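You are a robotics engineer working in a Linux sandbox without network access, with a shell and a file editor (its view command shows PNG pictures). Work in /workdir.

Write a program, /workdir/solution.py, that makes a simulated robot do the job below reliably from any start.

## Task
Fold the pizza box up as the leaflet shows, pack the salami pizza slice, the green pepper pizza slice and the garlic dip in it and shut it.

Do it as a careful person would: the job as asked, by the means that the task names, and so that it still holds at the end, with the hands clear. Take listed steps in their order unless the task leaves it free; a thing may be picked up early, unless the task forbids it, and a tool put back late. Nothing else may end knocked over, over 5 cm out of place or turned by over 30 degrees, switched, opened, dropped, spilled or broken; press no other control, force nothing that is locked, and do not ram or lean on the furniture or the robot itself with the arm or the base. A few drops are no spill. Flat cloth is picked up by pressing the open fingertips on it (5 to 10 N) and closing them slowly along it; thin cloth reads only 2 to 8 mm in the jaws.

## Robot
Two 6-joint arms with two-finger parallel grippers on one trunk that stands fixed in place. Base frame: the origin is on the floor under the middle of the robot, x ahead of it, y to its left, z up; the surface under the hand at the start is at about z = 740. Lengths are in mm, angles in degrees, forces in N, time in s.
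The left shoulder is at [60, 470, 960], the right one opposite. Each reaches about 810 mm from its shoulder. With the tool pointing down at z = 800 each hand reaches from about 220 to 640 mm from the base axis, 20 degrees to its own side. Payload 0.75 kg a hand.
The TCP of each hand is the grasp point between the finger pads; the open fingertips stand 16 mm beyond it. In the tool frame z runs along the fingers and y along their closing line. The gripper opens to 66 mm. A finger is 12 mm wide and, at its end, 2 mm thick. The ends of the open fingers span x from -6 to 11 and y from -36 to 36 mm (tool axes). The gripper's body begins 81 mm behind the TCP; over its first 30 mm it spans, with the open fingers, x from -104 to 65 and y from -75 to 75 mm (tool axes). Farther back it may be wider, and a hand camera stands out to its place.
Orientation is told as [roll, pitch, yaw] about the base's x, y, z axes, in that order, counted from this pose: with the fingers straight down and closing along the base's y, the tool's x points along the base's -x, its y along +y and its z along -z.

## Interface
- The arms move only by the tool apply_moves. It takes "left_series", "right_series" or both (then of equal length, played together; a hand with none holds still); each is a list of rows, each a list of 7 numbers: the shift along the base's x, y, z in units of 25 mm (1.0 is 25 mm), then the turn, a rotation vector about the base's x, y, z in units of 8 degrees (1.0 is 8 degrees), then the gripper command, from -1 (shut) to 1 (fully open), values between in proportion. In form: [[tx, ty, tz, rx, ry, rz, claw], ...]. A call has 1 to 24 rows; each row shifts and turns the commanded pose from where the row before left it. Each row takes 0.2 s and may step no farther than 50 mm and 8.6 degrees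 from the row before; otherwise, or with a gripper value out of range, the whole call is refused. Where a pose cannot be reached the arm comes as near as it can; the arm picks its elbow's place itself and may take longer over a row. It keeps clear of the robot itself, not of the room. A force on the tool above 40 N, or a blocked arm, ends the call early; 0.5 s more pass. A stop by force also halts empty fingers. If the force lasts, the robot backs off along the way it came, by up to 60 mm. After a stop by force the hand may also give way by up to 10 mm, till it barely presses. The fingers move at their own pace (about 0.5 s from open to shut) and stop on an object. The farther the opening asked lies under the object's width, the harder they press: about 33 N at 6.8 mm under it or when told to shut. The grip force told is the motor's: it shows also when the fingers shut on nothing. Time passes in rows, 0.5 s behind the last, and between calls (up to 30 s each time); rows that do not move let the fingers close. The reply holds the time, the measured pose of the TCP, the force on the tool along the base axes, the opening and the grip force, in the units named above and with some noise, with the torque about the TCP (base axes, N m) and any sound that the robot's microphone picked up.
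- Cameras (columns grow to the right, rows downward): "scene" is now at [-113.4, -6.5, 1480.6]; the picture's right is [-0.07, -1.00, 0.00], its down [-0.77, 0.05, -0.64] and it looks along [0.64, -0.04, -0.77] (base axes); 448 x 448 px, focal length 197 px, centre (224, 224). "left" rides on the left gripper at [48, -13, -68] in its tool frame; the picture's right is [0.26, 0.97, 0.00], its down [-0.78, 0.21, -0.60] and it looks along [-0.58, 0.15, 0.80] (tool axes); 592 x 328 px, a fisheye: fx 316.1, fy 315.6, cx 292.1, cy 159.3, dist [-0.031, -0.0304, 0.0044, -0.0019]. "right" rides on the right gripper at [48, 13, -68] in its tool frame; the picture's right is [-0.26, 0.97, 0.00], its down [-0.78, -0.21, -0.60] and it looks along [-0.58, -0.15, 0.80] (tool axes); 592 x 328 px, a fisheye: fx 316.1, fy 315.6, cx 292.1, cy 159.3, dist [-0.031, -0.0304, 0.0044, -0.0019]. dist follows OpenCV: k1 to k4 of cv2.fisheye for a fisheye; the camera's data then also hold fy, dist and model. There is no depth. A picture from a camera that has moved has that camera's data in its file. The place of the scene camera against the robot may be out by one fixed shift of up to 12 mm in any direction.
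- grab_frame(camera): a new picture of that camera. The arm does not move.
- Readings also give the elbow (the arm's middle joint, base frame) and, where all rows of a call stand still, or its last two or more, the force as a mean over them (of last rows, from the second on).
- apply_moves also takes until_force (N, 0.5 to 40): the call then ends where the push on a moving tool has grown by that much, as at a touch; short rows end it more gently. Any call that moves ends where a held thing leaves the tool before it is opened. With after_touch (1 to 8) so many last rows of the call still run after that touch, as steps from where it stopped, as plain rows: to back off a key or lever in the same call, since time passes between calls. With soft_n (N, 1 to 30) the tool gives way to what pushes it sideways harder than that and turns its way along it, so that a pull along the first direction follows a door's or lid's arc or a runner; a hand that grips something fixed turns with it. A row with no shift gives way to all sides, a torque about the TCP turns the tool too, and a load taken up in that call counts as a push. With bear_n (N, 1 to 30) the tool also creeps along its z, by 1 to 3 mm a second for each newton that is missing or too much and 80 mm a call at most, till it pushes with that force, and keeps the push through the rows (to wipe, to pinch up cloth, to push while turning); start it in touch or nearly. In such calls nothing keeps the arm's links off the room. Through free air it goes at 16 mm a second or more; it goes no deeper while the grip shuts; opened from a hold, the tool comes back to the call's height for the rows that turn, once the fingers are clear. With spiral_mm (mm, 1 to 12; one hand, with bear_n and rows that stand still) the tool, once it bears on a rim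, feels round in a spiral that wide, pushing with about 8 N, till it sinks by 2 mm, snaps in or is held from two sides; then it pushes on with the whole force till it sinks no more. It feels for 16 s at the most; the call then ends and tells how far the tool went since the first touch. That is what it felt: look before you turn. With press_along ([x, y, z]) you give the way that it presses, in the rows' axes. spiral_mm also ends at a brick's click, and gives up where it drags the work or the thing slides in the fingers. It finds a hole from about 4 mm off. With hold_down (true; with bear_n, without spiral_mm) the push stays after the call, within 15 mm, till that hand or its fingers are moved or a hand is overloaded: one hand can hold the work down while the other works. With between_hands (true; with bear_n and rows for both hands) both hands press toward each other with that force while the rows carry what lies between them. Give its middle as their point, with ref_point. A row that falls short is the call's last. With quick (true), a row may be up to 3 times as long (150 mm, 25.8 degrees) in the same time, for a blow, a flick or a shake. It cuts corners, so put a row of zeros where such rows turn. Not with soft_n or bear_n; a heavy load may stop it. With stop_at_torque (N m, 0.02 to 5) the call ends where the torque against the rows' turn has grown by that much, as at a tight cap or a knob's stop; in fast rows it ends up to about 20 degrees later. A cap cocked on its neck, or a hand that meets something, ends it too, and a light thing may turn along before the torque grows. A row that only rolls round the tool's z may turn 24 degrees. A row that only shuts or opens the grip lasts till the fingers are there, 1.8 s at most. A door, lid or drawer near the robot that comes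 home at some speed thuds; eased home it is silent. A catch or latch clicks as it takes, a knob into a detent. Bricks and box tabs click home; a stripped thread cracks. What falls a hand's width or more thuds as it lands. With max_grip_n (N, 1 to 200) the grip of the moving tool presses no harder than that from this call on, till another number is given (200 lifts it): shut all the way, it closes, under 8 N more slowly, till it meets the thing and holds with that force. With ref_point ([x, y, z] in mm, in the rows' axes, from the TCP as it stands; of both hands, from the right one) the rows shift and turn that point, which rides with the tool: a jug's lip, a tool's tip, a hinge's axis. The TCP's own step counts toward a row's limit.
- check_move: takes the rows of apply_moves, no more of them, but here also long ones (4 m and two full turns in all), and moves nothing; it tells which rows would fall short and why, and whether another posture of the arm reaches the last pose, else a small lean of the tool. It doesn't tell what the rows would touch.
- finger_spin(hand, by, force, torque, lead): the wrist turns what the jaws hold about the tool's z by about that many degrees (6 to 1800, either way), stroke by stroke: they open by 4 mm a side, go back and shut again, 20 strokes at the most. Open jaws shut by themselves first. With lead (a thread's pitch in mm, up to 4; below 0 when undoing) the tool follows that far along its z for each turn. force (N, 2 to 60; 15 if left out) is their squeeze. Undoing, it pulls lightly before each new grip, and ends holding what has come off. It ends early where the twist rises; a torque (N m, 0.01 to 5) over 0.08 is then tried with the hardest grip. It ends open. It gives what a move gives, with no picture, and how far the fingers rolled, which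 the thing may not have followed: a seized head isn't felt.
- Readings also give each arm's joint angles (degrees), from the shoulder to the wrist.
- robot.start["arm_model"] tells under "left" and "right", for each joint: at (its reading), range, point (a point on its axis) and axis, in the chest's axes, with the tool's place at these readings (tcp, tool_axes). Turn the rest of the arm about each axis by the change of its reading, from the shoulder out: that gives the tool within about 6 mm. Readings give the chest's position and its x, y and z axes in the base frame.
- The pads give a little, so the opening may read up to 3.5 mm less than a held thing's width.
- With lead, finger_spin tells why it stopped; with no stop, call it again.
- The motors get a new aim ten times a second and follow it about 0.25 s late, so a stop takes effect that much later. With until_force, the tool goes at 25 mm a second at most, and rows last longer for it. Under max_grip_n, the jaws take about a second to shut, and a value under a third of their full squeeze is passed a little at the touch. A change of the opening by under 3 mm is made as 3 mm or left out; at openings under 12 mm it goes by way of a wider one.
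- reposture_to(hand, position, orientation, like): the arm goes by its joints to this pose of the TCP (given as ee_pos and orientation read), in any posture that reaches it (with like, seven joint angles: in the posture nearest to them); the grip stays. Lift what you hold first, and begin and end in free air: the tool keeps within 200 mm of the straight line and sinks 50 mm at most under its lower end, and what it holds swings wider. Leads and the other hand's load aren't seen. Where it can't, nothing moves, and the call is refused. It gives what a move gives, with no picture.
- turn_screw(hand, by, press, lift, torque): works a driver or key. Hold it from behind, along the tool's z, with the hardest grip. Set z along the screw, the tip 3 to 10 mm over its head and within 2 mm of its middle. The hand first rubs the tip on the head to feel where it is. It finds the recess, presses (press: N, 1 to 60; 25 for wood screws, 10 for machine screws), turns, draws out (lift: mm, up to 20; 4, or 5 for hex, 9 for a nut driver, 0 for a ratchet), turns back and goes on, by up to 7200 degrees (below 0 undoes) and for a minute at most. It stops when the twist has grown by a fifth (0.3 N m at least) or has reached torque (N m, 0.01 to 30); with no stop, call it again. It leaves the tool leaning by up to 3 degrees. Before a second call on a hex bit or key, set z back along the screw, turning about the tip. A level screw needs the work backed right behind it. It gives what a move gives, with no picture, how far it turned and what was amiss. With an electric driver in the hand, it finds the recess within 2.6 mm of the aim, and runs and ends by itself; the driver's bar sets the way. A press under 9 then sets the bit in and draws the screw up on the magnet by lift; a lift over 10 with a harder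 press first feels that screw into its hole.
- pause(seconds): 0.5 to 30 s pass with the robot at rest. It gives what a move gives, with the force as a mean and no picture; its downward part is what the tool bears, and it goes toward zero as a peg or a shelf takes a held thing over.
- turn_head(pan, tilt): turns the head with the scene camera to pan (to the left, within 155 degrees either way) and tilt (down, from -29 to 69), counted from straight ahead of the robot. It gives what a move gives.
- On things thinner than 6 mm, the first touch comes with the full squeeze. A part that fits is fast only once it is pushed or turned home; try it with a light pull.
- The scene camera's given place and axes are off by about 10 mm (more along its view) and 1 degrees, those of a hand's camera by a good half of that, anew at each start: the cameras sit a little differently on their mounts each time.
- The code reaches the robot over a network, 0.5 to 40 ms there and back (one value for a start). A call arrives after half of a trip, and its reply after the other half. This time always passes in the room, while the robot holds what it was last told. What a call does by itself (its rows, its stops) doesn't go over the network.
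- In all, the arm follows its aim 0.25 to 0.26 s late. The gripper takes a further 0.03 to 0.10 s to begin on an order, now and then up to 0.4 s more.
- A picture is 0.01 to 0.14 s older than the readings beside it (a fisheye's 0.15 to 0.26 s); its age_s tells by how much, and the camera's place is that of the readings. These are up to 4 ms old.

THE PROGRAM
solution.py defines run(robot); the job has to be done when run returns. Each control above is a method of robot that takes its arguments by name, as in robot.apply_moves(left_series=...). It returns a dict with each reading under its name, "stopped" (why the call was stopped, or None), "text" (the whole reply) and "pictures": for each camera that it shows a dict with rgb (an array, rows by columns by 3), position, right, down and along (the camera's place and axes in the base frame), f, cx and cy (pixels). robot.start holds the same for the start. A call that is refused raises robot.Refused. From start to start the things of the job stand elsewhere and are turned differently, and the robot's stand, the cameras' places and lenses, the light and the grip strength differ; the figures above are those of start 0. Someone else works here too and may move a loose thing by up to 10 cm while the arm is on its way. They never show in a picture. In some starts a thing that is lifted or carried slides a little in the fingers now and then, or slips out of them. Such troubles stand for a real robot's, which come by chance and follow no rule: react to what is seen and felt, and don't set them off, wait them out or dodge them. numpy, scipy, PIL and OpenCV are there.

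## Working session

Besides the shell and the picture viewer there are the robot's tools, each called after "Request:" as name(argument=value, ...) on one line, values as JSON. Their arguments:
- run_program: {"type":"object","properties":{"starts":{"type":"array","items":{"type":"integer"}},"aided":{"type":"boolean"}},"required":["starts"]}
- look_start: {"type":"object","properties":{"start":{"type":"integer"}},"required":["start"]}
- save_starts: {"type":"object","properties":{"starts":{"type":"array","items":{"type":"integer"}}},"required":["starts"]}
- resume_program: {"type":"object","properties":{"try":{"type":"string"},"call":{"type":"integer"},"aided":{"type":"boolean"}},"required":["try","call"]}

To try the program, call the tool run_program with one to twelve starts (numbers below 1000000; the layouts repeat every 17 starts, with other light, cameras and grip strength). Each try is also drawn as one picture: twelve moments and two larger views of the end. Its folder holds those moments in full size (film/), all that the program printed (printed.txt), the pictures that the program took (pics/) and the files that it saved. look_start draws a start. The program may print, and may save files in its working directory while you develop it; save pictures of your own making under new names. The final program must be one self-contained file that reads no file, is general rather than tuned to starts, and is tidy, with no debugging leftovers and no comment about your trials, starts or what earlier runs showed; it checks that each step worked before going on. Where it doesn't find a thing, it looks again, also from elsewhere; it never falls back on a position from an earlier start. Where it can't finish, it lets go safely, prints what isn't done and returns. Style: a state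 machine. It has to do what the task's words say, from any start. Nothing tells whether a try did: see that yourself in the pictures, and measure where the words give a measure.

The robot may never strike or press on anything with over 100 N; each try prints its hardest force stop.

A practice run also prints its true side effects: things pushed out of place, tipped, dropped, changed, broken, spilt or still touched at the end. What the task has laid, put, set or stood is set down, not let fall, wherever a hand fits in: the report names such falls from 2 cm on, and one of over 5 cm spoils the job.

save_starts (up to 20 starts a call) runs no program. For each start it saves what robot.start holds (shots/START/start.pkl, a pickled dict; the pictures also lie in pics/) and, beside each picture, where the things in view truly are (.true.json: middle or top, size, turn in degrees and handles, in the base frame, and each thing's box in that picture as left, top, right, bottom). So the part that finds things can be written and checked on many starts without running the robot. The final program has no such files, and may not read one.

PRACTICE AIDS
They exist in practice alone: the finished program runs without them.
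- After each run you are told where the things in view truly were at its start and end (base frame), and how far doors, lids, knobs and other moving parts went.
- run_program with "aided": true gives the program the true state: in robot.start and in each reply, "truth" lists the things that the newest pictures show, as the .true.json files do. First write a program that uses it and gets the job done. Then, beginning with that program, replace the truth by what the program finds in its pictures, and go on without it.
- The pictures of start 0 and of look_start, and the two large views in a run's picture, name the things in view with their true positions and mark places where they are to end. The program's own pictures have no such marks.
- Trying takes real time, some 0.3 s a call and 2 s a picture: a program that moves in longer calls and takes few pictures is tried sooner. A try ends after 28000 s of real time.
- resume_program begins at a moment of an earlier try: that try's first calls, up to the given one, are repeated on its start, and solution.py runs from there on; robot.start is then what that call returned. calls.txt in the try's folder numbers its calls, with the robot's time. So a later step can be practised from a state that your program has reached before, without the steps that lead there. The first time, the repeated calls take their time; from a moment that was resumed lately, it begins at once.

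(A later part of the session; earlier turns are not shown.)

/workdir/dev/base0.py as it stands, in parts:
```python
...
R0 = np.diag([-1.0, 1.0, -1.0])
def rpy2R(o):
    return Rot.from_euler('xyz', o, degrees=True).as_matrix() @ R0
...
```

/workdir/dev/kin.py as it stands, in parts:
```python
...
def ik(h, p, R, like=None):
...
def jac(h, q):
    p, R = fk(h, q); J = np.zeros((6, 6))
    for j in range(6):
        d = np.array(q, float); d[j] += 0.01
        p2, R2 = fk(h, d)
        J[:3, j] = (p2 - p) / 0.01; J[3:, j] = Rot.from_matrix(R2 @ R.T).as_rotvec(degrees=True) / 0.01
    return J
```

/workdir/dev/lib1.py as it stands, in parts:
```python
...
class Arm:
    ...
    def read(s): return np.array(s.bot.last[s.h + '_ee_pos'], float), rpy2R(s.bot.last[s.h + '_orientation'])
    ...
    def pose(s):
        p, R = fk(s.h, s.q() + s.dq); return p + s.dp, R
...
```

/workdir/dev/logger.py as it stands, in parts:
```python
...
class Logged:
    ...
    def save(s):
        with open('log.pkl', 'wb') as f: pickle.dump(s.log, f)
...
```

```bash
mkdir -p /workdir/src; cd /workdir/src
cat > a_geom.py <<'E'
import math

import cv2
import numpy as np
from scipy.ndimage import map_coordinates
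from scipy.optimize import least_squares

# ---------------------------------------------------------------- geometry

TABLE = 740.0
UP = np.array([0.0, 0.0, 1.0])
DOWNWARD = np.diag([-1.0, 1.0, -1.0])


def vec(*values):
    return np.array(values, float)


def norm(v):
    return float(np.linalg.norm(v))


def unit(v):
    return v / (np.linalg.norm(v, axis=-1, keepdims=True) + 1e-12)


def cos(degrees):
    return math.cos(math.radians(degrees))


def sin(degrees):
    return math.sin(math.radians(degrees))


def wrap(degrees):
    return (degrees + 180.0) % 360.0 - 180.0


def rot(v):
    """Rotation matrix of a rotation vector in degrees."""
    return cv2.Rodrigues(np.radians(np.asarray(v, float)))[0]


def rotvec(R):
    return np.degrees(cv2.Rodrigues(np.ascontiguousarray(R))[0].ravel())


def rot_z(a):
    c, s = cos(a), sin(a)
    return np.array([[c, -s, 0], [s, c, 0], [0, 0, 1.0]])


def rot_y(a):
    c, s = cos(a), sin(a)
    return np.array([[c, 0, s], [0, 1.0, 0], [-s, 0, c]])


def from_rpy(o):
    return rot_z(o[2]) @ rot_y(o[1]) @ rot([o[0], 0, 0]) @ DOWNWARD


class View:
    """A picture with the place and the lens of its camera."""

    def __init__(self, pic):
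        self.rgb = pic['rgb']
        self.height, self.width = self.rgb.shape[:2]
        self.focal = vec(pic['f'], pic.get('fy', pic['f']))
        self.centre = vec(pic['cx'], pic['cy'])
        self.dist = pic['dist'] if pic.get('model') == 'fisheye' else None
        self.place = np.array(pic['position'], float)
        self.axes = np.array([pic['right'], pic['down'], pic['along']], float)
        self.colour = cv2.GaussianBlur(self.rgb.astype(np.float32), (0, 0), 0.8)
        red, green = self.colour[..., 0], self.colour[..., 1]
        self.warmth = (red - green) / (red + green + 10)
        self.light = self.colour.max(2)

    def bend(self, t):
        k, t2 = self.dist, t * t
        return t * (1 + t2 * (k[0] + t2 * (k[1] + t2 * (k[2] + t2 * k[3]))))

    def project(self, points):
        c = (np.asarray(points, float) - self.place) @ self.axes.T
        if self.dist is None:
            scale = 1 / np.maximum(c[..., 2], 1e-3)
        else:
            r = np.hypot(c[..., 0], c[..., 1]) + 1e-9
            scale = self.bend(np.minimum(np.arctan2(r, c[..., 2]), 1.35)) / r
        return self.centre + self.focal * c[..., :2] * scale[..., None]

    def rays(self, pixels):
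        xy = (np.asarray(pixels, float) - self.centre) / self.focal
        r = np.linalg.norm(xy, axis=-1, keepdims=True) + 1e-9
        if self.dist is None:
            t = np.arctan(r)
        else:
            t = r.copy()
            for _ in range(12):
                t = np.minimum(t + r - self.bend(t), 1.35)
        return np.concatenate([np.sin(t) * xy / r, np.cos(t)], -1) @ self.axes

    def on_level(self, pixels, z):
        d = self.rays(pixels)
        return self.place + d * ((z - self.place[2]) / np.minimum(d[..., 2:], -1e-3))

    def shows(self, pixels, margin=3):
        x, y = pixels[..., 0], pixels[..., 1]
        return (x > margin) & (x < self.width - margin) & (y > margin) & (y < self.height - margin)


def sample(image, pixels):
    return map_coordinates(image, [pixels[..., 1] - 0.5, pixels[..., 0] - 0.5], order=1, mode='constant')


# ---------------------------------------------------------------- arm kinematics

SIDE = {'left': 1.0, 'right': -1.0}
JOINT_LOW = vec(-170, -100, 6, -170, -100, -170)
JOINT_HIGH = vec(170, 68, 172, 170, 122, 170)


def shoulder(hand):
    return vec(60, 470 * SIDE[hand], 960)


def links(hand, q):
    """Elbow, wrist, TCP and tool axes at six joint angles."""
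    m = -SIDE[hand]
    R = rot_z(m * q[0]) @ rot_y(q[1])
    elbow = shoulder(hand) + R @ vec(60, 0, 300)
    R = R @ rot_y(q[2])
    wrist = elbow + 300 * R[:, 2]
    R = R @ rot_z(m * q[3]) @ rot_y(q[4]) @ rot_z(m * q[5])
    return elbow, wrist, wrist + 199.8 * R[:, 2], R


def forward(hand, q):
    return links(hand, q)[2:]


def inverse(hand, p, R, like=(0, 0, 90, 0, 90, 0)):
    """Joint angles for a pose of the TCP, or None beyond the arm's length."""
    m, upper, lower = -SIDE[hand], math.hypot(60, 300), 300.0
    w = p - 199.8 * R[:, 2] - shoulder(hand)
    d = norm(w)
    if not 60 < d < upper + lower:
        return None
    bend = math.acos((d * d - upper ** 2 - lower ** 2) / (2 * upper * lower))
    lean = math.atan2(math.hypot(w[0], w[1]), w[2]) - math.atan2(lower * math.sin(bend), upper + lower * math.cos(bend))
    kink = math.atan2(60, 300)
    waist, a1, a2 = np.degrees([math.atan2(w[1], w[0]), lean - kink, bend + kink])
    M = (rot_z(waist) @ rot_y(a1 + a2)).T @ R
    a3, a4, a5 = np.degrees([math.atan2(M[1, 2], M[0, 2]), math.acos(min(1, max(-1, M[2, 2]))),
                             math.atan2(M[2, 1], -M[2, 0])])
    options = [wrap(vec(m * waist, a1, a2, m * (a3 + flip), sign * a4, m * (a5 + flip)))
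               for flip, sign in ((0, 1), (180, -1))]
    return min(options, key=lambda q: abs(q[3] - like[3]) + 0.5 * abs(q[4] - like[4]))


E
cat > b_box.py <<'E'
# ---------------------------------------------------------------- the box

def rectangle(half_width, v0, v1):
    return [(-half_width, v0), (half_width, v0), (half_width, v1), (-half_width, v1)]


def blank_layout():
    """Panels of the flat blank: parent, a point of the crease, the way out from it, and the outline.

    The box frame has its origin in the middle of the base, v toward the lid and u to the far side.
    """
    panels = {'base': (None, (0, 0), (0, 0), rectangle(86.5, -91.5, 91.5)),
              'front': ('base', (0, -91.5), (0, -1), rectangle(88, -140.5, -91.5)),
              'top': ('front', (0, -140.5), (0, -1), rectangle(84, -147.5, -140.5)),
              'inner': ('top', (0, -147.5), (0, -1), rectangle(84, -195.5, -147.5)),
              'back': ('base', (0, 91.5), (0, 1), rectangle(88, 91.5, 140.5)),
              'lid': ('back', (0, 140.5), (0, 1), rectangle(82, 140.5, 313.6)),
              'flap': ('lid', (0, 313.6), (0, 1), [(-77, 313.6), (77, 313.6), (65, 353.6), (-65, 353.6)])}
    for s, tag in ((1, '+'), (-1, '-')):
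        def mirrored(points):
            return [(s * u, v) for u, v in points][::s]
        panels['side' + tag] = ('base', (s * 86.5, 0), (s, 0),
                                mirrored([(86.5, -88.3), (135.5, -88.3), (135.5, 88.3), (86.5, 88.3)]))
        panels['front ear' + tag] = ('side' + tag, (0, -88.3), (0, -1),
                                     mirrored([(90, -147.5), (124, -147.5), (134, -128), (134, -88.3), (90, -88.3)]))
        panels['back ear' + tag] = ('side' + tag, (0, 88.3), (0, 1),
                                    mirrored([(90, 88.3), (134, 88.3), (134, 125), (124, 143.5), (90, 143.5)]))
        panels['wing' + tag] = ('lid', (s * 82, 0), (s, 0),
                                mirrored([(82, 146), (100, 155), (113, 171), (122, 190), (122, 290), (82, 306)]))
    return panels


PANELS = blank_layout()
CREASES = [name for name in PANELS if name != 'base']
HALF_CARD = 1.5


def outline_samples(spacing=6.0):
    points, normals, owners = [], [], []
    for index, (_, _, _, outline) in enumerate(PANELS.values()):
        corners = np.array(outline, float)
        for a, b in zip(corners, np.roll(corners, -1, 0)):
            along, count = unit(b - a), int(norm(b - a) / spacing)
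            for k in range(count):
                points.append(np.r_[a + (b - a) * (k + 1) / (count + 1), 0])
                normals.append([along[1], -along[0], 0])
                owners.append(index)
    return np.array(points), np.array(normals), np.array(owners)


EDGE_POINTS, EDGE_NORMALS, EDGE_OWNERS = outline_samples()


def panel_frames(pose, angles):
    """Rotation and origin that carry each panel from the flat blank to where it is."""
    frames = {'base': (rot_z(pose[2]), vec(pose[0], pose[1], pose[3] + HALF_CARD))}
    for name, angle in zip(CREASES, angles):
        parent, point, out, _ = PANELS[name]
        R, origin = frames[parent]
        fold, point = rot(vec(out[1], -out[0], 0) * angle), vec(*point, 0)
        frames[name] = (R @ fold, origin + R @ (point - fold @ point))
    return np.array([frames[n][0] for n in PANELS]), np.array([frames[n][1] for n in PANELS])


def card_depths(frames, place, rays, grow=0.0):
    """How far along each ray each panel is met; infinite where the ray misses it."""
    depths = np.full((len(PANELS), len(rays)), np.inf)
    for k, (R, origin, panel) in enumerate(zip(*frames, PANELS.values())):
        start, d = (place - origin) @ R, rays @ R
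        corners = np.array(panel[3], float)
        along = unit(np.roll(corners, -1, 0) - corners)
        normals = np.c_[along[:, 1], -along[:, 0]]
        for level in (-HALF_CARD, 0, HALF_CARD):
            t = (level - start[2]) / np.where(abs(d[:, 2]) < 1e-6, 1e-6, d[:, 2])
            at = start[:2] + d[:, :2] * t[:, None]
            hit = ((at @ normals.T - (corners * normals).sum(1)).max(1) < grow) & (t > 0)
            depths[k, hit] = np.minimum(depths[k, hit], t[hit])
    return depths


E
cat > c_est.py <<'E'
# ---------------------------------------------------------------- where the hands and the box are

TIP = vec(2.6, 0, 16)
MOUNTS = {hand: (vec(48.5, -12.6 * s, -67.6),
                 np.array([[0.256 * s, 0.967, 0], [-0.776, 0.2055 * s, -0.596], [-0.576, 0.153 * s, 0.803]]))
          for hand, s in SIDE.items()}


def finger_edges(opening):
    """Points on the fingers' silhouette, the edges' directions there, and a point inside each finger."""
    points, directions, inside = [], [], []
    for s in (1, -1):
        w = s * opening / 2
        for start, way, steps in ((vec(-2.3, w, 16), vec(-0.356, 0.1 * s, -1), np.arange(2, 40, 2.0)),
                                  (vec(7.6, w + 1.89 * s, 16), vec(0.202, 0.442 * s, -1), np.arange(2, 20, 1.0)),
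                                  (vec(-2.3, w, 16), vec(1, 0, 0), np.arange(1.5, 9, 0.7))):
            points += [start + step * way for step in steps]
            directions += [way] * len(steps)
            inside += [vec(4, w + 2 * s, 5)] * len(steps)
    return np.array(points), np.array(directions), np.array(inside)


def image_normals(view, points, directions, inside):
    at = view.project(points)
    along = unit(view.project(points + 0.1 * directions) - at)
    normals = np.c_[along[:, 1], -along[:, 0]]
    return at, normals * np.sign(((at - view.project(inside)) * normals).sum(1))[:, None]


def mount_from_fingers(hand, view, opening):
    """Place and axes of a hand's camera in the tool frame, from the dark fingers in its picture."""
    place, axes = MOUNTS[hand]
    u, _, vt = np.linalg.svd(axes)
    points, directions, inside = finger_edges(opening)

    def mounted(x):
        view.place, view.axes = place + x[:3], u @ vt @ rot(x[3:]).T
        return view

    _, normals = image_normals(mounted(np.zeros(6)), points, directions, inside)
    shifts = np.stack(np.meshgrid(*[np.arange(-16.5, 17, 1.5)] * 3), -1).reshape(-1, 3)
    at = view.project(points[None] - shifts[:, None])
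    soft = cv2.GaussianBlur(np.minimum(view.light, 130), (0, 0), 2.5)
    contrast = (sample(soft, at + 3 * normals) - sample(soft, at - 3 * normals)) * view.shows(at, 5)
    x = np.r_[shifts[contrast.mean(1).argmax()], 0, 0, 0]
    for reach in (6, 4, 2):
        at, normals = image_normals(mounted(x), points, directions, inside)
        steps = np.arange(-reach - 1, reach + 1.01, 0.25)
        line = sample(view.light, at[:, None] + normals[:, None] * steps[:, None])
        rise = line[:, 8:] - line[:, :-8]
        found = (rise.max(1) > 15) & view.shows(at, reach + 2)
        edge = at + normals * steps[4:-4][rise.argmax(1)][:, None]
        x = least_squares(lambda y: np.r_[((mounted(y).project(points) - edge) * normals).sum(1) * found,
                                          y[:3] / 10, y[3:]], x, loss='cauchy', f_scale=0.7).x
    return mounted(x).place, view.axes


class Belief:
    """A Kalman filter over the arms' joint errors, the camera mounts, the box's pose and its creases."""

    OFFSETS = {'left': slice(0, 6), 'right': slice(18, 24)}
    SLACK = {'left': slice(6, 12), 'right': slice(24, 30)}
    MOUNT = {'left': slice(12, 18), 'right': slice(30, 36)}
    POSE, ANGLES = slice(36, 40), slice(40, 54)
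    SLACK_SPREAD = vec(0.15, 0.15, 0.2, 0.35, 0.45, 0.25)

    def __init__(self):
        self.x = np.zeros(54)
        self.x[39] = TABLE
        self.cov = np.diag(np.r_[np.zeros(36), 1, 1, 1, 1.5, np.full(14, 0.1)] ** 2)
        self.mounts, self.last_joints = {}, {}
        for hand in SIDE:
            q = inverse(hand, vec(400, 200 * SIDE[hand], 800), DOWNWARD)
            J = np.array([forward(hand, q + d)[0] - forward(hand, q)[0] for d in np.eye(6)]).T
            prior = np.diag(vec(2.5, 1.5, 2, 5, 3, 5) ** -2) + J.T @ J / 7.0 ** 2
            self.cov[self.OFFSETS[hand], self.OFFSETS[hand]] = np.linalg.inv(prior)
            self.cov[self.SLACK[hand], self.SLACK[hand]] = np.diag(self.SLACK_SPREAD ** 2)
            self.cov[self.MOUNT[hand], self.MOUNT[hand]] = np.diag(vec(0.4, 0.4, 2.0, 0.5, 0.5, 0.5) ** 2)

    def joint_error(self, hand, x=None):
        x = self.x if x is None else x
        return x[self.OFFSETS[hand]] + x[self.SLACK[hand]]

    def aim_camera(self, view, hand, q, x):
        p, R = forward(hand, q + self.joint_error(hand, x))
        place, axes = self.mounts[hand]
        shift, swing = x[self.MOUNT[hand]][:3], rot(x[self.MOUNT[hand]][3:])
        place = TIP + swing @ (place - TIP) + vec(shift[0], shift[1], 0) + shift[2] * unit(place - TIP)
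        view.place, view.axes = p + R @ place, axes @ swing.T @ R.T

    def frames(self, x=None):
        x = self.x if x is None else x
        return panel_frames(x[self.POSE], x[self.ANGLES])

    def angle(self, crease):
        return self.x[40 + CREASES.index(crease)]

    def spread(self, crease):
        k = 40 + CREASES.index(crease)
        return math.sqrt(self.cov[k, k])

    def assume(self, index, value, spread):
        self.x[index] = value
        self.cov[index, :] = self.cov[:, index] = 0
        self.cov[index, index] = spread ** 2

    def expect(self, crease, angle, spread):
        self.assume(40 + CREASES.index(crease), angle, spread)

    def loosen(self, mm, degrees):
        self.cov[[36, 37, 38], [36, 37, 38]] += vec(mm, mm, degrees) ** 2

    def forget_slack(self, hand, q):
        """The play in the gears settles anew as the joints turn."""
        keep = math.exp(-norm(q - self.last_joints.get(hand, q)) / 25 - 0.05)
        part = self.SLACK[hand]
        self.x[part] *= keep
        self.cov[part, :] *= keep
        self.cov[:, part] *= keep
        self.cov[part, part] += np.diag(self.SLACK_SPREAD ** 2) * (1 - keep ** 2)
        self.last_joints[hand] = q

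    def silhouette(self, view, x):
        """The outline samples that should show against the table: owners, points on the panels, pixels, normals."""
        turns, origins = frames = self.frames(x)
        R = turns[EDGE_OWNERS]
        points = np.einsum('nij,nj->ni', R, EDGE_POINTS) + origins[EDGE_OWNERS]
        outward = np.einsum('nij,nj->ni', R, EDGE_NORMALS)
        at, normals = image_normals(view, points, np.cross(outward, R[:, :, 2]), points - outward)
        face = np.sign(((view.project(points + R[:, :, 2]) - at) * normals).sum(1)) * HALF_CARD
        at = view.project(points + R[:, :, 2] * face[:, None])
        keep = view.shows(at, -60) & (unit(points - view.place) @ view.axes[2] > 0.3)
        for gap in (1.5, 5):
            rays = view.rays(at + gap * normals)
            keep &= np.isinf(card_depths(frames, view.place, rays).min(0)) & (rays[:, 2] < -0.05)
        return EDGE_OWNERS[keep], (EDGE_POINTS + UP * face[:, None])[keep], at[keep], normals[keep]

    def linearise(self, view, hand, q, x, basis):
        """The silhouette at x, and how its pixels move along each column of the basis."""
        self.aim_camera(view, hand, q, x)
        owners, local, at, normals = self.silhouette(view, x)
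        motion = np.zeros((len(at), 2, basis.shape[1]))
        for k, column in enumerate(basis.T):
            y = x + 0.01 * column
            self.aim_camera(view, hand, q, y)
            turns, origins = self.frames(y)
            motion[:, :, k] = (view.project(np.einsum('nij,nj->ni', turns[owners], local) + origins[owners]) - at) * 100
        self.aim_camera(view, hand, q, x)
        return owners, at, normals, motion

    def observe(self, view, hand, q):
        """Fit the card's outline to a hand's picture; returns the share of it that was found and its size."""
        self.forget_slack(hand, q)
        values, vectors = np.linalg.eigh(self.cov)
        root = vectors * np.sqrt(np.maximum(values, 1e-12))
        card = card_mask(view)
        z = self.search(view, hand, q, root, card)
        for reach in (12, 7, 4, 3):
            owners, at, normals, motion = self.linearise(view, hand, q, self.x + root @ z, root)
            found, miss, telling = find_edges(view, card, at, normals, reach)
            J = np.einsum('ni,nik->nk', normals, motion)[found]
            step = np.zeros(len(z))
            for _ in range(6):
                weight = 0.35 / (1 + ((miss[found] - J @ step) / (reach / 3)) ** 2) / (reach / 3) ** 2
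                information = np.eye(len(z)) + J.T @ (J * weight[:, None])
                step = np.linalg.solve(information, J.T @ (weight * miss[found]) - z)
            z = z + step
        agree = np.zeros(len(at), bool)
        agree[found] = abs(miss[found] - J @ step) < 1.8
        fit = Fit(self.x + root @ z, root @ np.linalg.inv(information) @ root.T, owners, agree, telling, norm(z))
        self.aim_camera(view, hand, q, fit.x)
        return fit

    def search(self, view, hand, q, root, card):
        """Coarse search of the whole prior for the state that puts card inside the outline and table outside."""
        random = np.random.default_rng(0)
        z, spread = np.zeros(len(root)), np.eye(len(root))
        for _ in range(4):
            _, at, normals, motion = self.linearise(view, hand, q, self.x + root @ z, root)
            if len(at) < 10:
                break
            at, normals, motion, start = at[::2], normals[::2], motion[::2], z
            for _ in range(3):
                steps = random.standard_normal((400, len(z))) @ spread.T + z - start
                moved = at + np.einsum('nik,mk->mni', motion, steps)
                blur = float(np.clip(np.median(((moved - at) * normals).sum(2).std(0)) / 2, 2, 14))
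                soft = cv2.GaussianBlur(card, (0, 0), blur)
                score = (sample(soft, moved - blur * normals) - sample(soft, moved + blur * normals)).sum(1)
                best = steps[np.argsort(0.5 * ((steps + start) ** 2).sum(1) - score)[:40]]
                z = start + best.mean(0)
                spread = np.linalg.cholesky(0.8 * np.cov(best.T) + 0.25 * spread @ spread.T)
        return z

    def accept(self, fit):
        self.x, self.cov = fit.x, fit.cov


class Fit:
    """The outcome of laying the box's outline over one picture."""

    def __init__(self, x, cov, owners, agree, telling, surprise):
        self.x, self.cov, self.surprise = x, cov, surprise
        self.owners, self.agree, self.telling = owners, agree, telling | agree
        self.count = int(agree.sum())
        self.share = self.count / max(1, self.telling.sum())


def card_mask(view):
    """+1 on brown card, -1 on the green table, 0 where the picture is too dark or neither."""
    mask = np.clip((view.warmth + 0.01) / 0.05, -1, 1)
    return (mask * np.clip((view.light - 55) / 25, 0, 1)).astype(np.float32)


def find_edges(view, card, at, normals, reach):
    """Along each normal: whether card gives way to table, how far off, and whether the picture could tell."""
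    steps = np.arange(-reach - 2, reach + 2.1, 0.5)
    line = at[:, None] + normals[:, None] * steps[:, None]
    warmth, kind = sample(view.warmth, line), sample(card, line)
    drop = warmth[:, 2:-6] - warmth[:, 6:-2]
    drop[(kind[:, :-8] < 0.2) | (kind[:, 8:] > -0.2)] = 0
    best = drop.argmax(1)
    near = np.clip(best[:, None] + np.arange(-2, 3), 0, drop.shape[1] - 1)
    weight = np.take_along_axis(drop, near, 1).clip(0) ** 2 + 1e-12
    miss = (steps[4:-4][near] * weight).sum(1) / weight.sum(1)
    seen = view.shows(at)
    return (drop.max(1) > 0.03) & seen, miss, seen & (abs(kind[:, [0, -1]]).min(1) > 0.5)


E
cat > /workdir/dev/t1.py <<'E'
for f in 'a_geom b_box c_est'.split(): exec(open('/workdir/src/'+f+'.py').read())
import pickle,time
np.set_printoptions(precision=1,suppress=True,linewidth=200)
def q6(j): return np.array([j[0], j[1], j[3], j[4], j[5], j[6]], float)
for st in (3,14,9):
    L=pickle.load(open(f'/workdir/runs/006_start{st}/log.pkl','rb')); B=Belief(); t=L[0][2]['truth']; t=t['things'] if isinstance(t,dict) else t
    b=[x for x in t if x['name']=='pizza box'][0]; print(b['centre'],b['yaw'])
    B.assume(36,b['centre'][0]+10,15);B.assume(37,b['centre'][1]-10,15);B.assume(38,b['yaw']+2,3); tag='cal'; k=0
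    for n,kw,r in L:
        if n=='note': tag=kw[0]
        if n=='apply_moves': last=r
        if n=='grab_frame':
            h=kw['camera']; v=View(r['pictures'][h])
            if h not in B.mounts: B.mounts[h]=mount_from_fingers(h,v,last[h+'_opening']); tag='cal'
            if tag=='cal':
                q=inverse(h,np.array(last[h+'_ee_pos']),from_rpy(last[h+'_orientation']),q6(last[h+'_joint angles'])); t0=time.time()
                tip=lambda: (lambda p,R:(p+R@TIP-np.r_[B.x[36:38],B.x[39]])@rot_z(B.x[38]))(*forward(h,q+B.joint_error(h)))
                before=tip(); f=B.observe(v,h,q); B.accept(f); k+=1
                if k%2 or f.share<.8: print(h[0],f.count,'%.2f %.1f'%(f.share,f.surprise),'tip',tip()-before,'box',B.x[36:40],'dq',B.x[B.OFFSETS[h]],'m',B.x[B.MOUNT[h]],'%.1fs'%(time.time()-t0))
            tag=None
E
python3 /workdir/dev/t1.py
```

```text
[329.0, -65.0, 741.0] -5.0
r 81 0.98 0.8 tip [ 9.6 -1.5  1.7] box [331.8 -71.2  -3.1 740. ] dq [-0.6 -0.1  0.1  1.3 -0.5 -1.8] m [-0. -0.  0. -0. -0. -0.] 0.3s
r 53 0.76 1.2 tip [-4.  -1.7 -1. ] box [334.8 -67.5  -4.3 739.9] dq [-0.6  0.  -0.1  1.6 -1.1 -0.8] m [-0.  -0.  -0.1  0.   0.1 -0. ] 0.3s
r 63 0.88 0.8 tip [ 1.3  0.5 -0.6] box [334.3 -67.7  -4.3 740. ] dq [-0.6  0.2 -0.2  1.7 -0.9 -0.7] m [-0.  -0.  -0.2  0.   0.1 -0. ] 0.3s
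r 80 0.83 0.5 tip [-0.1  0.1  0. ] box [335.1 -66.7  -4.6 739.7] dq [-0.6  0.   0.1  1.7 -1.5 -0.6] m [-0.   0.   0.7  0.1  0.1 -0. ] 0.3s
r 49 0.83 0.6 tip [-0.8  0.4  0.9] box [336.7 -64.7  -4.7 739.8] dq [-0.6  0.3 -0.4  1.6 -1.4 -0.3] m [ 0.   0.1  0.3  0.2  0.1 -0. ] 0.3s
r 54 0.83 0.6 tip [ 0.5 -0.9 -0.4] box [336.6 -64.7  -4.8 739.8] dq [-0.6  0.3 -0.4  1.7 -1.4 -0.3] m [ 0.   0.1  0.3  0.2  0.  -0. ] 0.3s
r 134 0.89 1.7 tip [ 2.  -0.6 -0.3] box [336.4 -64.5  -5.3 740. ] dq [-0.6  0.4 -0.5  1.8 -1.3  0. ] m [ 0.2  0.   1.4  0.1 -0.1  0. ] 0.3s
r 63 0.95 0.6 tip [0.  0.7 0.9] box [336.1 -65.   -5.3 739.7] dq [-0.6  0.5 -0.5  1.7 -1.4  0.1] m [ 0.2 -0.   1.7 -0.1 -0.1  0. ] 0.3s
r 114 1.00 0.7 tip [ 0.8 -0.2 -0.2] box [336.  -65.   -5.3 739.6] dq [-0.6  0.5 -0.5  1.6 -1.4  0.1] m [ 0.2 -0.   1.9 -0.1 -0.1  0. ] 0.3s
r 92 0.99 0.8 tip [ 0.6 -0.2 -0.5] box [336.1 -65.   -5.2 739.5] dq [-0.6  0.6 -0.6  1.6 -1.3 -0. ] m [ 0.2 -0.1  2.1 -0.1 -0.1  0. ] 0.3s
r 129 0.93 0.8 tip [-0.2  0.8 -0.1] box [336.2 -64.9  -5.1 739.6] dq [-0.6  0.5 -0.5  1.6 -1.4 -0.1] m [ 0.2 -0.   2.  -0.1  0.   0. ] 0.3s
r 145 0.94 1.1 tip [ 0.5 -0.8 -1.1] box [336.1 -64.7  -5.1 739.8] dq [-0.6  0.5 -0.5  1.6 -1.4 -0.2] m [ 0.2  0.1  1.9 -0.   0.1 -0. ] 0.3s
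r 118 0.98 0.7 tip [ 0.  -0.1 -0.5] box [336.1 -64.7  -5.1 739.8] dq [-0.6  0.5 -0.5  1.6 -1.4 -0.2] m [ 0.3  0.1  1.9  0.   0.1 -0. ] 0.3s
l 81 0.95 0.7 tip [ 4.9  0.4 -1. ] box [333.4 -62.9  -4.7 739.8] dq [-0.1  0.3 -0.2 -0.3  0.4  1. ] m [-0.  -0.  -0.1 -0.   0.1 -0. ] 0.3s
l 55 0.87 0.5 tip [-0.8  0.2  0.1] box [332.8 -62.3  -4.6 739.8] dq [ 0.1  0.3 -0.4 -0.4  0.5  1.5] m [-0.  -0.   0.  -0.1  0.  -0. ] 0.3s
l 101 0.88 1.1 tip [ 0.1  0.5 -0.1] box [332.6 -62.2  -4.6 739.8] dq [ 0.1  0.2 -0.3 -0.4  0.5  1.4] m [ 0.   0.   0.2 -0.1  0.1 -0. ] 0.3s
l 159 0.99 1.5 tip [ 0.1 -0.2 -1.3] box [331.8 -61.5  -4.5 740.1] dq [ 0.2  0.2 -0.3 -0.5  0.8  1.7] m [ 0.   0.1 -0.8  0.1  0.1 -0. ] 0.3s
l 76 0.95 0.8 tip [ 0.2 -0.1  1.2] box [331.5 -61.2  -4.4 740.1] dq [ 0.2  0.1 -0.2 -0.5  0.7  1.7] m [ 0.1  0.1 -0.6  0.2  0.1 -0. ] 0.3s
l 177 0.91 0.6 tip [ 0.3  1.1 -0.5] box [331.6 -61.3  -4.5 740.1] dq [ 0.2  0.1 -0.2 -0.5  0.8  1.7] m [ 0.1  0.  -0.7  0.1  0.1 -0. ] 0.3s
l 38 0.61 0.5 tip [-0.7 -0.6  0.7] box [331.6 -61.3  -4.5 740.1] dq [ 0.2  0.1 -0.2 -0.5  0.7  1.7] m [ 0.1  0.  -0.7  0.2  0.1 -0. ] 0.3s
[358.0, -113.0, 741.0] 6.0
r 71 0.93 1.6 tip [10.8 -2.6 -4.5] box [ 359.8 -127.6    8.4  740. ] dq [ 1.2  0.2 -0.1 -4.2  0.   4.7] m [-0.   0.  -0.1  0.1  0.   0. ] 0.3s
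r 67 0.97 0.6 tip [ 1.3  0.5 -0. ] box [ 365.1 -120.9    7.1  740. ] dq [ 1.1  0.2 -0.2 -3.5 -0.9  5.2] m [-0.  -0.  -0.2  0.1  0.1  0.1] 0.2s
r 54 0.96 1.0 tip [-0.1 -0.1 -1.3] box [ 364.9 -119.1    6.4  740.1] dq [ 1.   0.2 -0.  -3.3 -1.4  5.8] m [ 0.  -0.   0.8  0.1  0.1  0.1] 0.3s
r 130 0.79 0.5 tip [-0.3 -1.1 -0.8] box [ 365.7 -118.5    6.5  740.3] dq [ 1.   0.2 -0.2 -3.4 -1.4  5.7] m [-0.  -0.   0.8  0.1  0.2  0.1] 0.3s
r 101 0.78 0.6 tip [-0.3 -0.6 -0.4] box [ 366.  -118.3    6.6  740.4] dq [ 1.1  0.2 -0.2 -3.4 -1.4  5.6] m [ 0.  -0.   0.8  0.1  0.2  0.1] 0.3s
r 69 1.00 0.6 tip [-0.7  0.8  0.1] box [ 365.8 -118.6    6.6  740.3] dq [ 1.   0.2 -0.1 -3.4 -1.4  5.6] m [ 0.  -0.   1.   0.1  0.2  0.1] 0.3s
r 55 0.90 0.7 tip [ 0.4 -0.9 -0.4] box [ 365.5 -118.6    6.5  740.4] dq [ 1.   0.2 -0.1 -3.4 -1.4  5.6] m [ 0.1 -0.1  1.1  0.1  0.2  0.1] 0.3s
r 44 0.98 0.7 tip [-1.1  0.8 -0.6] box [ 365.3 -118.7    6.5  740.3] dq [ 1.1  0.3 -0.1 -3.5 -1.5  5.6] m [ 0.1 -0.1  1.7 -0.   0.2  0.1] 0.2s
r 99 0.77 0.8 tip [-0.1 -0.4 -0.2] box [ 365.5 -118.4    6.6  740.3] dq [ 1.1  0.4 -0.4 -3.6 -1.3  5.6] m [ 0.2 -0.2  1.7 -0.1  0.2  0.1] 0.3s
r 95 0.74 0.8 tip [ 0.3  0.3 -0.2] box [ 365.3 -118.5    6.5  740.4] dq [ 1.1  0.5 -0.4 -3.6 -1.3  5.7] m [ 0.2 -0.2  2.  -0.1  0.2  0.1] 0.3s
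r 55 1.00 0.5 tip [-1.1  0.7 -0.8] box [ 365.4 -118.5    6.5  740.4] dq [ 1.1  0.5 -0.4 -3.6 -1.3  5.7] m [ 0.2 -0.2  2.  -0.1  0.2  0.1] 0.3s
r 95 0.68 1.2 tip [ 0.4 -1.7  0.4] box [ 365.1 -118.6    6.5  740.6] dq [ 1.1  0.5 -0.4 -3.6 -1.3  5.7] m [ 0.3 -0.1  2.4 -0.1  0.2  0.1] 0.3s
r 82 0.87 0.9 tip [-1.6  1.3 -1.3] box [ 365.2 -118.5    6.5  740.5] dq [ 1.1  0.5 -0.4 -3.6 -1.3  5.7] m [ 0.2 -0.1  2.4 -0.1  0.2  0.1] 0.3s
r 100 0.97 0.5 tip [-1.3  0.7 -0.3] box [ 365.3 -118.4    6.5  740.5] dq [ 1.1  0.5 -0.4 -3.6 -1.3  5.7] m [ 0.2 -0.1  2.4 -0.2  0.2  0.1] 0.3s
r 155 0.85 0.7 tip [ 0.   0.4 -0.9] box [ 365.2 -118.4    6.4  740.6] dq [ 1.1  0.5 -0.4 -3.5 -1.3  5.7] m [ 0.2 -0.1  2.4 -0.1  0.2  0.1] 0.3s
r 17 0.77 0.7 tip [ 0.1 -1.   0.4] box [ 365.2 -118.4    6.4  740.7] dq [ 1.1  0.5 -0.4 -3.5 -1.3  5.7] m [ 0.2 -0.1  2.5 -0.1  0.2  0.1] 0.3s
l 79 0.95 1.5 tip [4.3 0.7 3.2] box [ 361.1 -114.9    7.1  740.6] dq [-0.3  0.4 -0.8  0.6  2.2 -2.6] m [-0.  -0.   0.1 -0.1  0.1  0. ] 0.3s
l 67 0.80 0.6 tip [ 0.5 -0.4 -0.2] box [ 359.3 -113.4    7.4  740.7] dq [-0.6  0.7 -1.2  1.1  2.8 -2.4] m [-0.  -0.   0.1 -0.2  0.1  0. ] 0.3s
l 39 0.85 1.0 tip [ 0.9 -0.2  2.2] box [ 359.  -112.7    7.4  740.8] dq [-0.4  0.8 -1.6  0.8  3.3 -2. ] m [-0.  -0.  -0.9  0.1  0.3  0. ] 0.3s
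l 63 0.95 0.8 tip [2.  0.4 0.1] box [ 359.2 -112.5    7.4  741.1] dq [-0.3  0.7 -1.7  0.7  3.5 -2. ] m [-0.  -0.  -1.9  0.1  0.3  0. ] 0.3s
l 77 0.88 1.4 tip [ 1.9 -1.1  1.9] box [ 359.2 -112.2    7.3  741.2] dq [-0.4  0.8 -1.7  0.7  3.7 -2. ] m [-0.  -0.1 -1.6  0.1  0.3  0. ] 0.3s
l 151 0.84 1.7 tip [1.3 0.8 1.5] box [ 358.8 -111.2    7.4  741.2] dq [-0.4  0.5 -1.3  0.6  3.6 -2. ] m [-0.1 -0.2 -2.1  0.2  0.4  0. ] 0.3s
l 31 0.65 1.4 tip [-1.  -0.7  0.7] box [ 358.8 -111.     7.4  741. ] dq [-0.4  0.5 -1.2  0.6  3.6 -2. ] m [-0.1 -0.2 -2.1  0.2  0.3  0. ] 0.3s
[322.0, -167.0, 741.0] 12.0
r 81 0.94 2.1 tip [ 14.1 -11.9  -4.7] box [ 322.3 -180.    11.7  740.1] dq [ 2.3  0.5 -0.3 -7.1  0.5 -2.1] m [-0.   0.  -0.2  0.1  0.1 -0. ] 0.3s
r 63 0.91 2.0 tip [-0.3 -3.6  0.1] box [ 323.5 -174.9   11.5  739.7] dq [ 2.1  0.6 -0.1 -6.7 -0.4 -2.4] m [ 0.   0.1  1.6  0.3  0.  -0. ] 0.3s
r 37 0.90 0.8 tip [-0.4  0.8 -1.1] box [ 323.4 -175.    11.4  739.6] dq [ 2.1  0.7 -0.2 -6.7 -0.4 -2.3] m [ 0.   0.1  1.8  0.4  0.1 -0. ] 0.3s
r 85 0.77 0.3 tip [-0.3 -0.2  0.4] box [ 323.3 -175.    11.5  739.6] dq [ 2.1  0.7 -0.2 -6.7 -0.3 -2.3] m [ 0.   0.1  1.8  0.3  0.1 -0. ] 0.3s
r 21 0.78 0.4 tip [-0.3 -0.6  0.3] box [ 323.4 -175.    11.5  739.6] dq [ 2.1  0.7 -0.2 -6.7 -0.3 -2.4] m [ 0.   0.1  1.8  0.4  0.1 -0. ] 0.3s
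r 125 0.92 1.6 tip [ 0.6 -2.2  0.5] box [ 325.2 -173.3   12.   739.5] dq [ 2.1  1.1 -0.8 -6.9 -0.1 -2.7] m [ 0.   0.1  2.3  0.4  0.1 -0. ] 0.3s
r 119 0.69 1.1 tip [ 0.2  0.3 -0.8] box [ 325.  -173.5   11.9  739.6] dq [ 2.2  1.  -0.6 -6.9 -0.2 -2.7] m [ 0.   0.1  2.3  0.4  0.2 -0. ] 0.3s
r 38 0.97 1.2 tip [-1.4 -1.1 -1.3] box [ 325.  -173.6   12.   739.5] dq [ 2.2  1.  -0.6 -7.  -0.2 -2.8] m [ 0.1  0.1  2.3  0.3  0.2 -0. ] 0.3s
r 75 0.64 1.0 tip [2.  0.3 1.4] box [ 325.3 -173.5   12.   739.3] dq [ 2.2  1.1 -0.7 -7.1 -0.2 -2.8] m [ 0.1  0.1  2.4  0.3  0.2 -0. ] 0.3s
r 47 0.70 1.1 tip [-1.  -0.8 -1.2] box [ 325.  -173.6   12.   739.2] dq [ 2.2  1.1 -0.7 -7.1 -0.3 -2.8] m [ 0.1  0.1  2.5  0.3  0.2 -0. ] 0.3s
r 49 0.79 1.8 tip [ 2.2 -0.3  2.3] box [ 325.4 -173.4   12.3  739.2] dq [ 2.2  1.3 -1.  -7.2 -0.1 -3. ] m [ 0.2  0.1  2.4  0.3  0.3 -0. ] 0.3s
r 49 0.74 0.8 tip [-1.3  1.1 -0.9] box [ 325.5 -173.4   12.3  739.1] dq [ 2.2  1.3 -1.  -7.2 -0.1 -3. ] m [ 0.2  0.1  2.4  0.2  0.3 -0. ] 0.3s
r 38 0.67 1.1 tip [ 1.3 -0.2  0.1] box [ 325.4 -173.5   12.4  739.1] dq [ 2.2  1.3 -1.  -7.3 -0.1 -3.1] m [ 0.2  0.1  2.5  0.1  0.3 -0. ] 0.3s
r 76 0.65 1.4 tip [1.6 1.4 1.5] box [ 325.4 -173.5   12.2  739. ] dq [ 2.2  1.3 -1.  -7.3 -0.1 -2.9] m [ 0.3  0.   2.4  0.1  0.3 -0. ] 0.3s
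r 58 0.74 0.3 tip [-1.4 -0.7 -0.8] box [ 325.4 -173.5   12.2  739. ] dq [ 2.2  1.3 -1.  -7.3 -0.1 -2.9] m [ 0.2  0.   2.4  0.1  0.3 -0. ] 0.3s
r 103 0.87 1.8 tip [-0.4  0.5 -2.6] box [ 325.3 -173.5   12.2  739.3] dq [ 2.2  1.2 -0.9 -7.3 -0.1 -3. ] m [ 0.3  0.1  2.4  0.1  0.4 -0. ] 0.3s
r 40 0.67 0.7 tip [-0.9 -1.7 -0.7] box [ 325.  -173.7   12.1  739.2] dq [ 2.2  1.2 -0.8 -7.2 -0.1 -2.9] m [ 0.3  0.1  2.5  0.   0.3 -0. ] 0.3s
l 54 0.79 1.9 tip [-2.7 -8.8  2.7] box [ 327.2 -175.3   11.7  739.2] dq [-0.4 -0.6  0.8  2.  -3.   4.2] m [ 0.  -0.   0.1  0.2 -0.1 -0. ] 0.3s
l 42 0.79 2.6 tip [-7.  -6.8 -4.4] box [ 325.8 -173.6   11.9  739.4] dq [ 0.9  0.5 -0.9  0.3 -2.3  6.7] m [ 0.  -0.  -1.   0.3  0.1 -0.1] 0.3s
l 39 0.65 1.3 tip [-0.4 -1.4  2.5] box [ 325.4 -173.    12.   739.3] dq [ 1.2  0.1 -0.5  0.1 -2.7  7. ] m [ 0.  -0.  -0.8  0.3  0.1 -0.1] 0.3s
l 55 0.73 0.6 tip [ 0.2 -0.1  0.6] box [ 325.2 -172.9   12.1  739.4] dq [ 1.1  0.1 -0.5  0.2 -2.7  7. ] m [ 0.  -0.  -0.9  0.3  0.2 -0.1] 0.3s
l 47 0.76 0.4 tip [ 0.4  0.1 -1.2] box [ 324.8 -172.5   12.1  739.3] dq [ 1.2  0.1 -0.4  0.2 -2.7  7.2] m [ 0.  -0.  -0.9  0.3  0.2 -0.1] 0.3s
l 48 0.74 0.4 tip [-0.5  0.3 -0.4] box [ 324.9 -172.5   12.1  739.3] dq [ 1.2  0.1 -0.4  0.1 -2.8  7.3] m [-0.  -0.  -0.8  0.3  0.3 -0.1] 0.3s
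l 65 0.93 1.0 tip [-1.1  0.5 -0.3] box [ 325.2 -172.6   12.   739.3] dq [ 1.2  0.  -0.4  0.2 -2.8  7.2] m [-0.  -0.1 -1.   0.1  0.2 -0.1] 0.3s
l 97 0.78 1.0 tip [-0.4  0.8  0.2] box [ 325.4 -172.5   12.   739.4] dq [ 1.1  0.1 -0.4  0.2 -2.7  7.1] m [-0.  -0.1 -1.2  0.1  0.1 -0.1] 0.3s
l 57 0.66 1.4 tip [0.4 0.6 0.3] box [ 325.8 -172.6   11.9  739.4] dq [ 1.   0.2 -0.7  0.3 -2.4  7.1] m [-0.  -0.2 -1.3  0.1  0.  -0.1] 0.3s
l 144 0.74 1.8 tip [-0.1  1.5 -1. ] box [ 326.1 -172.5   11.8  739.4] dq [ 1.   0.3 -0.8  0.1 -2.4  7. ] m [-0.  -0.2 -1.2  0.1  0.2 -0.1] 0.3s
l 88 0.63 1.3 tip [ 0.1 -0.8  0.7] box [ 326.5 -172.3   11.7  739.3] dq [ 0.9  0.4 -0.9 -0.  -2.2  6.9] m [-0.  -0.3 -1.3  0.1  0.3 -0.1] 0.3s
l 39 0.65 0.6 tip [ 0.2 -0.7  0.4] box [ 326.7 -172.4   11.6  739.3] dq [ 0.9  0.4 -1.   0.  -2.2  6.8] m [-0.  -0.2 -1.2  0.1  0.3 -0.1] 0.3s
```

```bash
cd /workdir/dev; cat > an13.py <<'E'
for f in 'base0 kin'.split(): exec(open(f+'.py').read())
import pickle
from PIL import Image, ImageDraw
np.set_printoptions(precision=2,suppress=True,linewidth=200)
im=Image.new('RGB',(1200,700),'white'); d=ImageDraw.Draw(im); cols=['red','blue','green','black','orange']
for c,run in zip(cols,['005_start3','007_start3','008_start3','004_start3']):
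  L=pickle.load(open(f'../runs/{run}/log.pkl','rb')); h='right'
  s=L[0][2]; p=np.array(s[h+'_ee_pos'])+[0,0,10]; R=R0.copy(); k=0
  for name,kw,r in L[1:]:
    if name!='apply_moves' or h+'_series' not in kw: continue
    for row in kw[h+'_series']:
        p=p+25*np.array(row[:3]); R=Rot.from_rotvec(8*np.array(row[3:6]),degrees=True).as_matrix()@R
    q=ik(h,np.array(r[h+'_ee_pos']),rpy2R(r[h+'_orientation']),q6(r[h+'_joint angles'])); qc=ik(h,p,R,q); k+=1
    if qc is None or k>160: break
    J=jac(h,q); F=np.array(r[h+'_wrist_force']); M=np.array(r[h+'_moment']); T=(J[:3]*180/np.pi/1000).T@F+J[3:].T@M; e=q-qc
    for j in range(6):
        x=(j%3)*400+200+e[j]*55; y=(j//3)*350+175-T[j]*[25,15,25,50,50,150][j]
        d.ellipse([x-1.5,y-1.5,x+1.5,y+1.5],fill=c)
for j in range(6):
    x=(j%3)*400+200; y=(j//3)*350+175; d.line([x-190,y,x+190,y],fill='gray'); d.line([x,y-170,x,y+170],fill='gray'); d.text((x-190,y-170),'j%d  ticks 1deg, 1Nm'%j,fill='black')
    for k in range(-3,4): d.line([x+55*k,y-3,x+55*k,y+3],fill='gray')
    for k in range(-6,7):
        s=[25,15,25,50,50,150][j]
        if abs(k*s)<170: d.line([x-3,y+s*k,x+3,y+s*k],fill='gray')
im.save('/tmp/a.png')
E
python3 an13.py
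```

```text
(no output)
```

View /tmp/a.png

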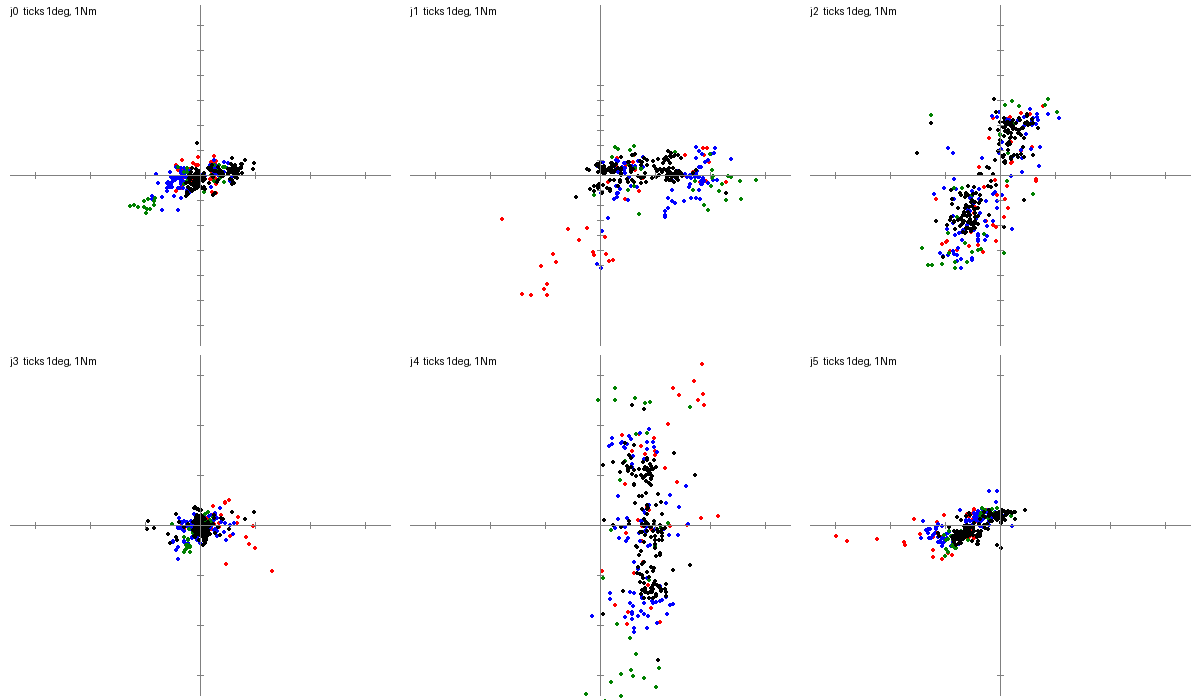

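```bash
cd /workdir/dev; sed -i 's/T=(J\[:3\]\*180\/np.pi\/1000).T@F+J\[3:\].T@M/Rr=fk(h,q)[1]; T=(J[:3]*180\/np.pi\/1000+np.cross(J[3:].T,-Rr[:,2]*float(sys.argv[1])).T).T@F+J[3:].T@M/; s/import pickle/import pickle,sys/; s/\[25,15,25,50,50,150\]/[40,15,25,200,200,150]/g' an13.py; python3 an13.py 0.1998
```

```text
(no output)
```

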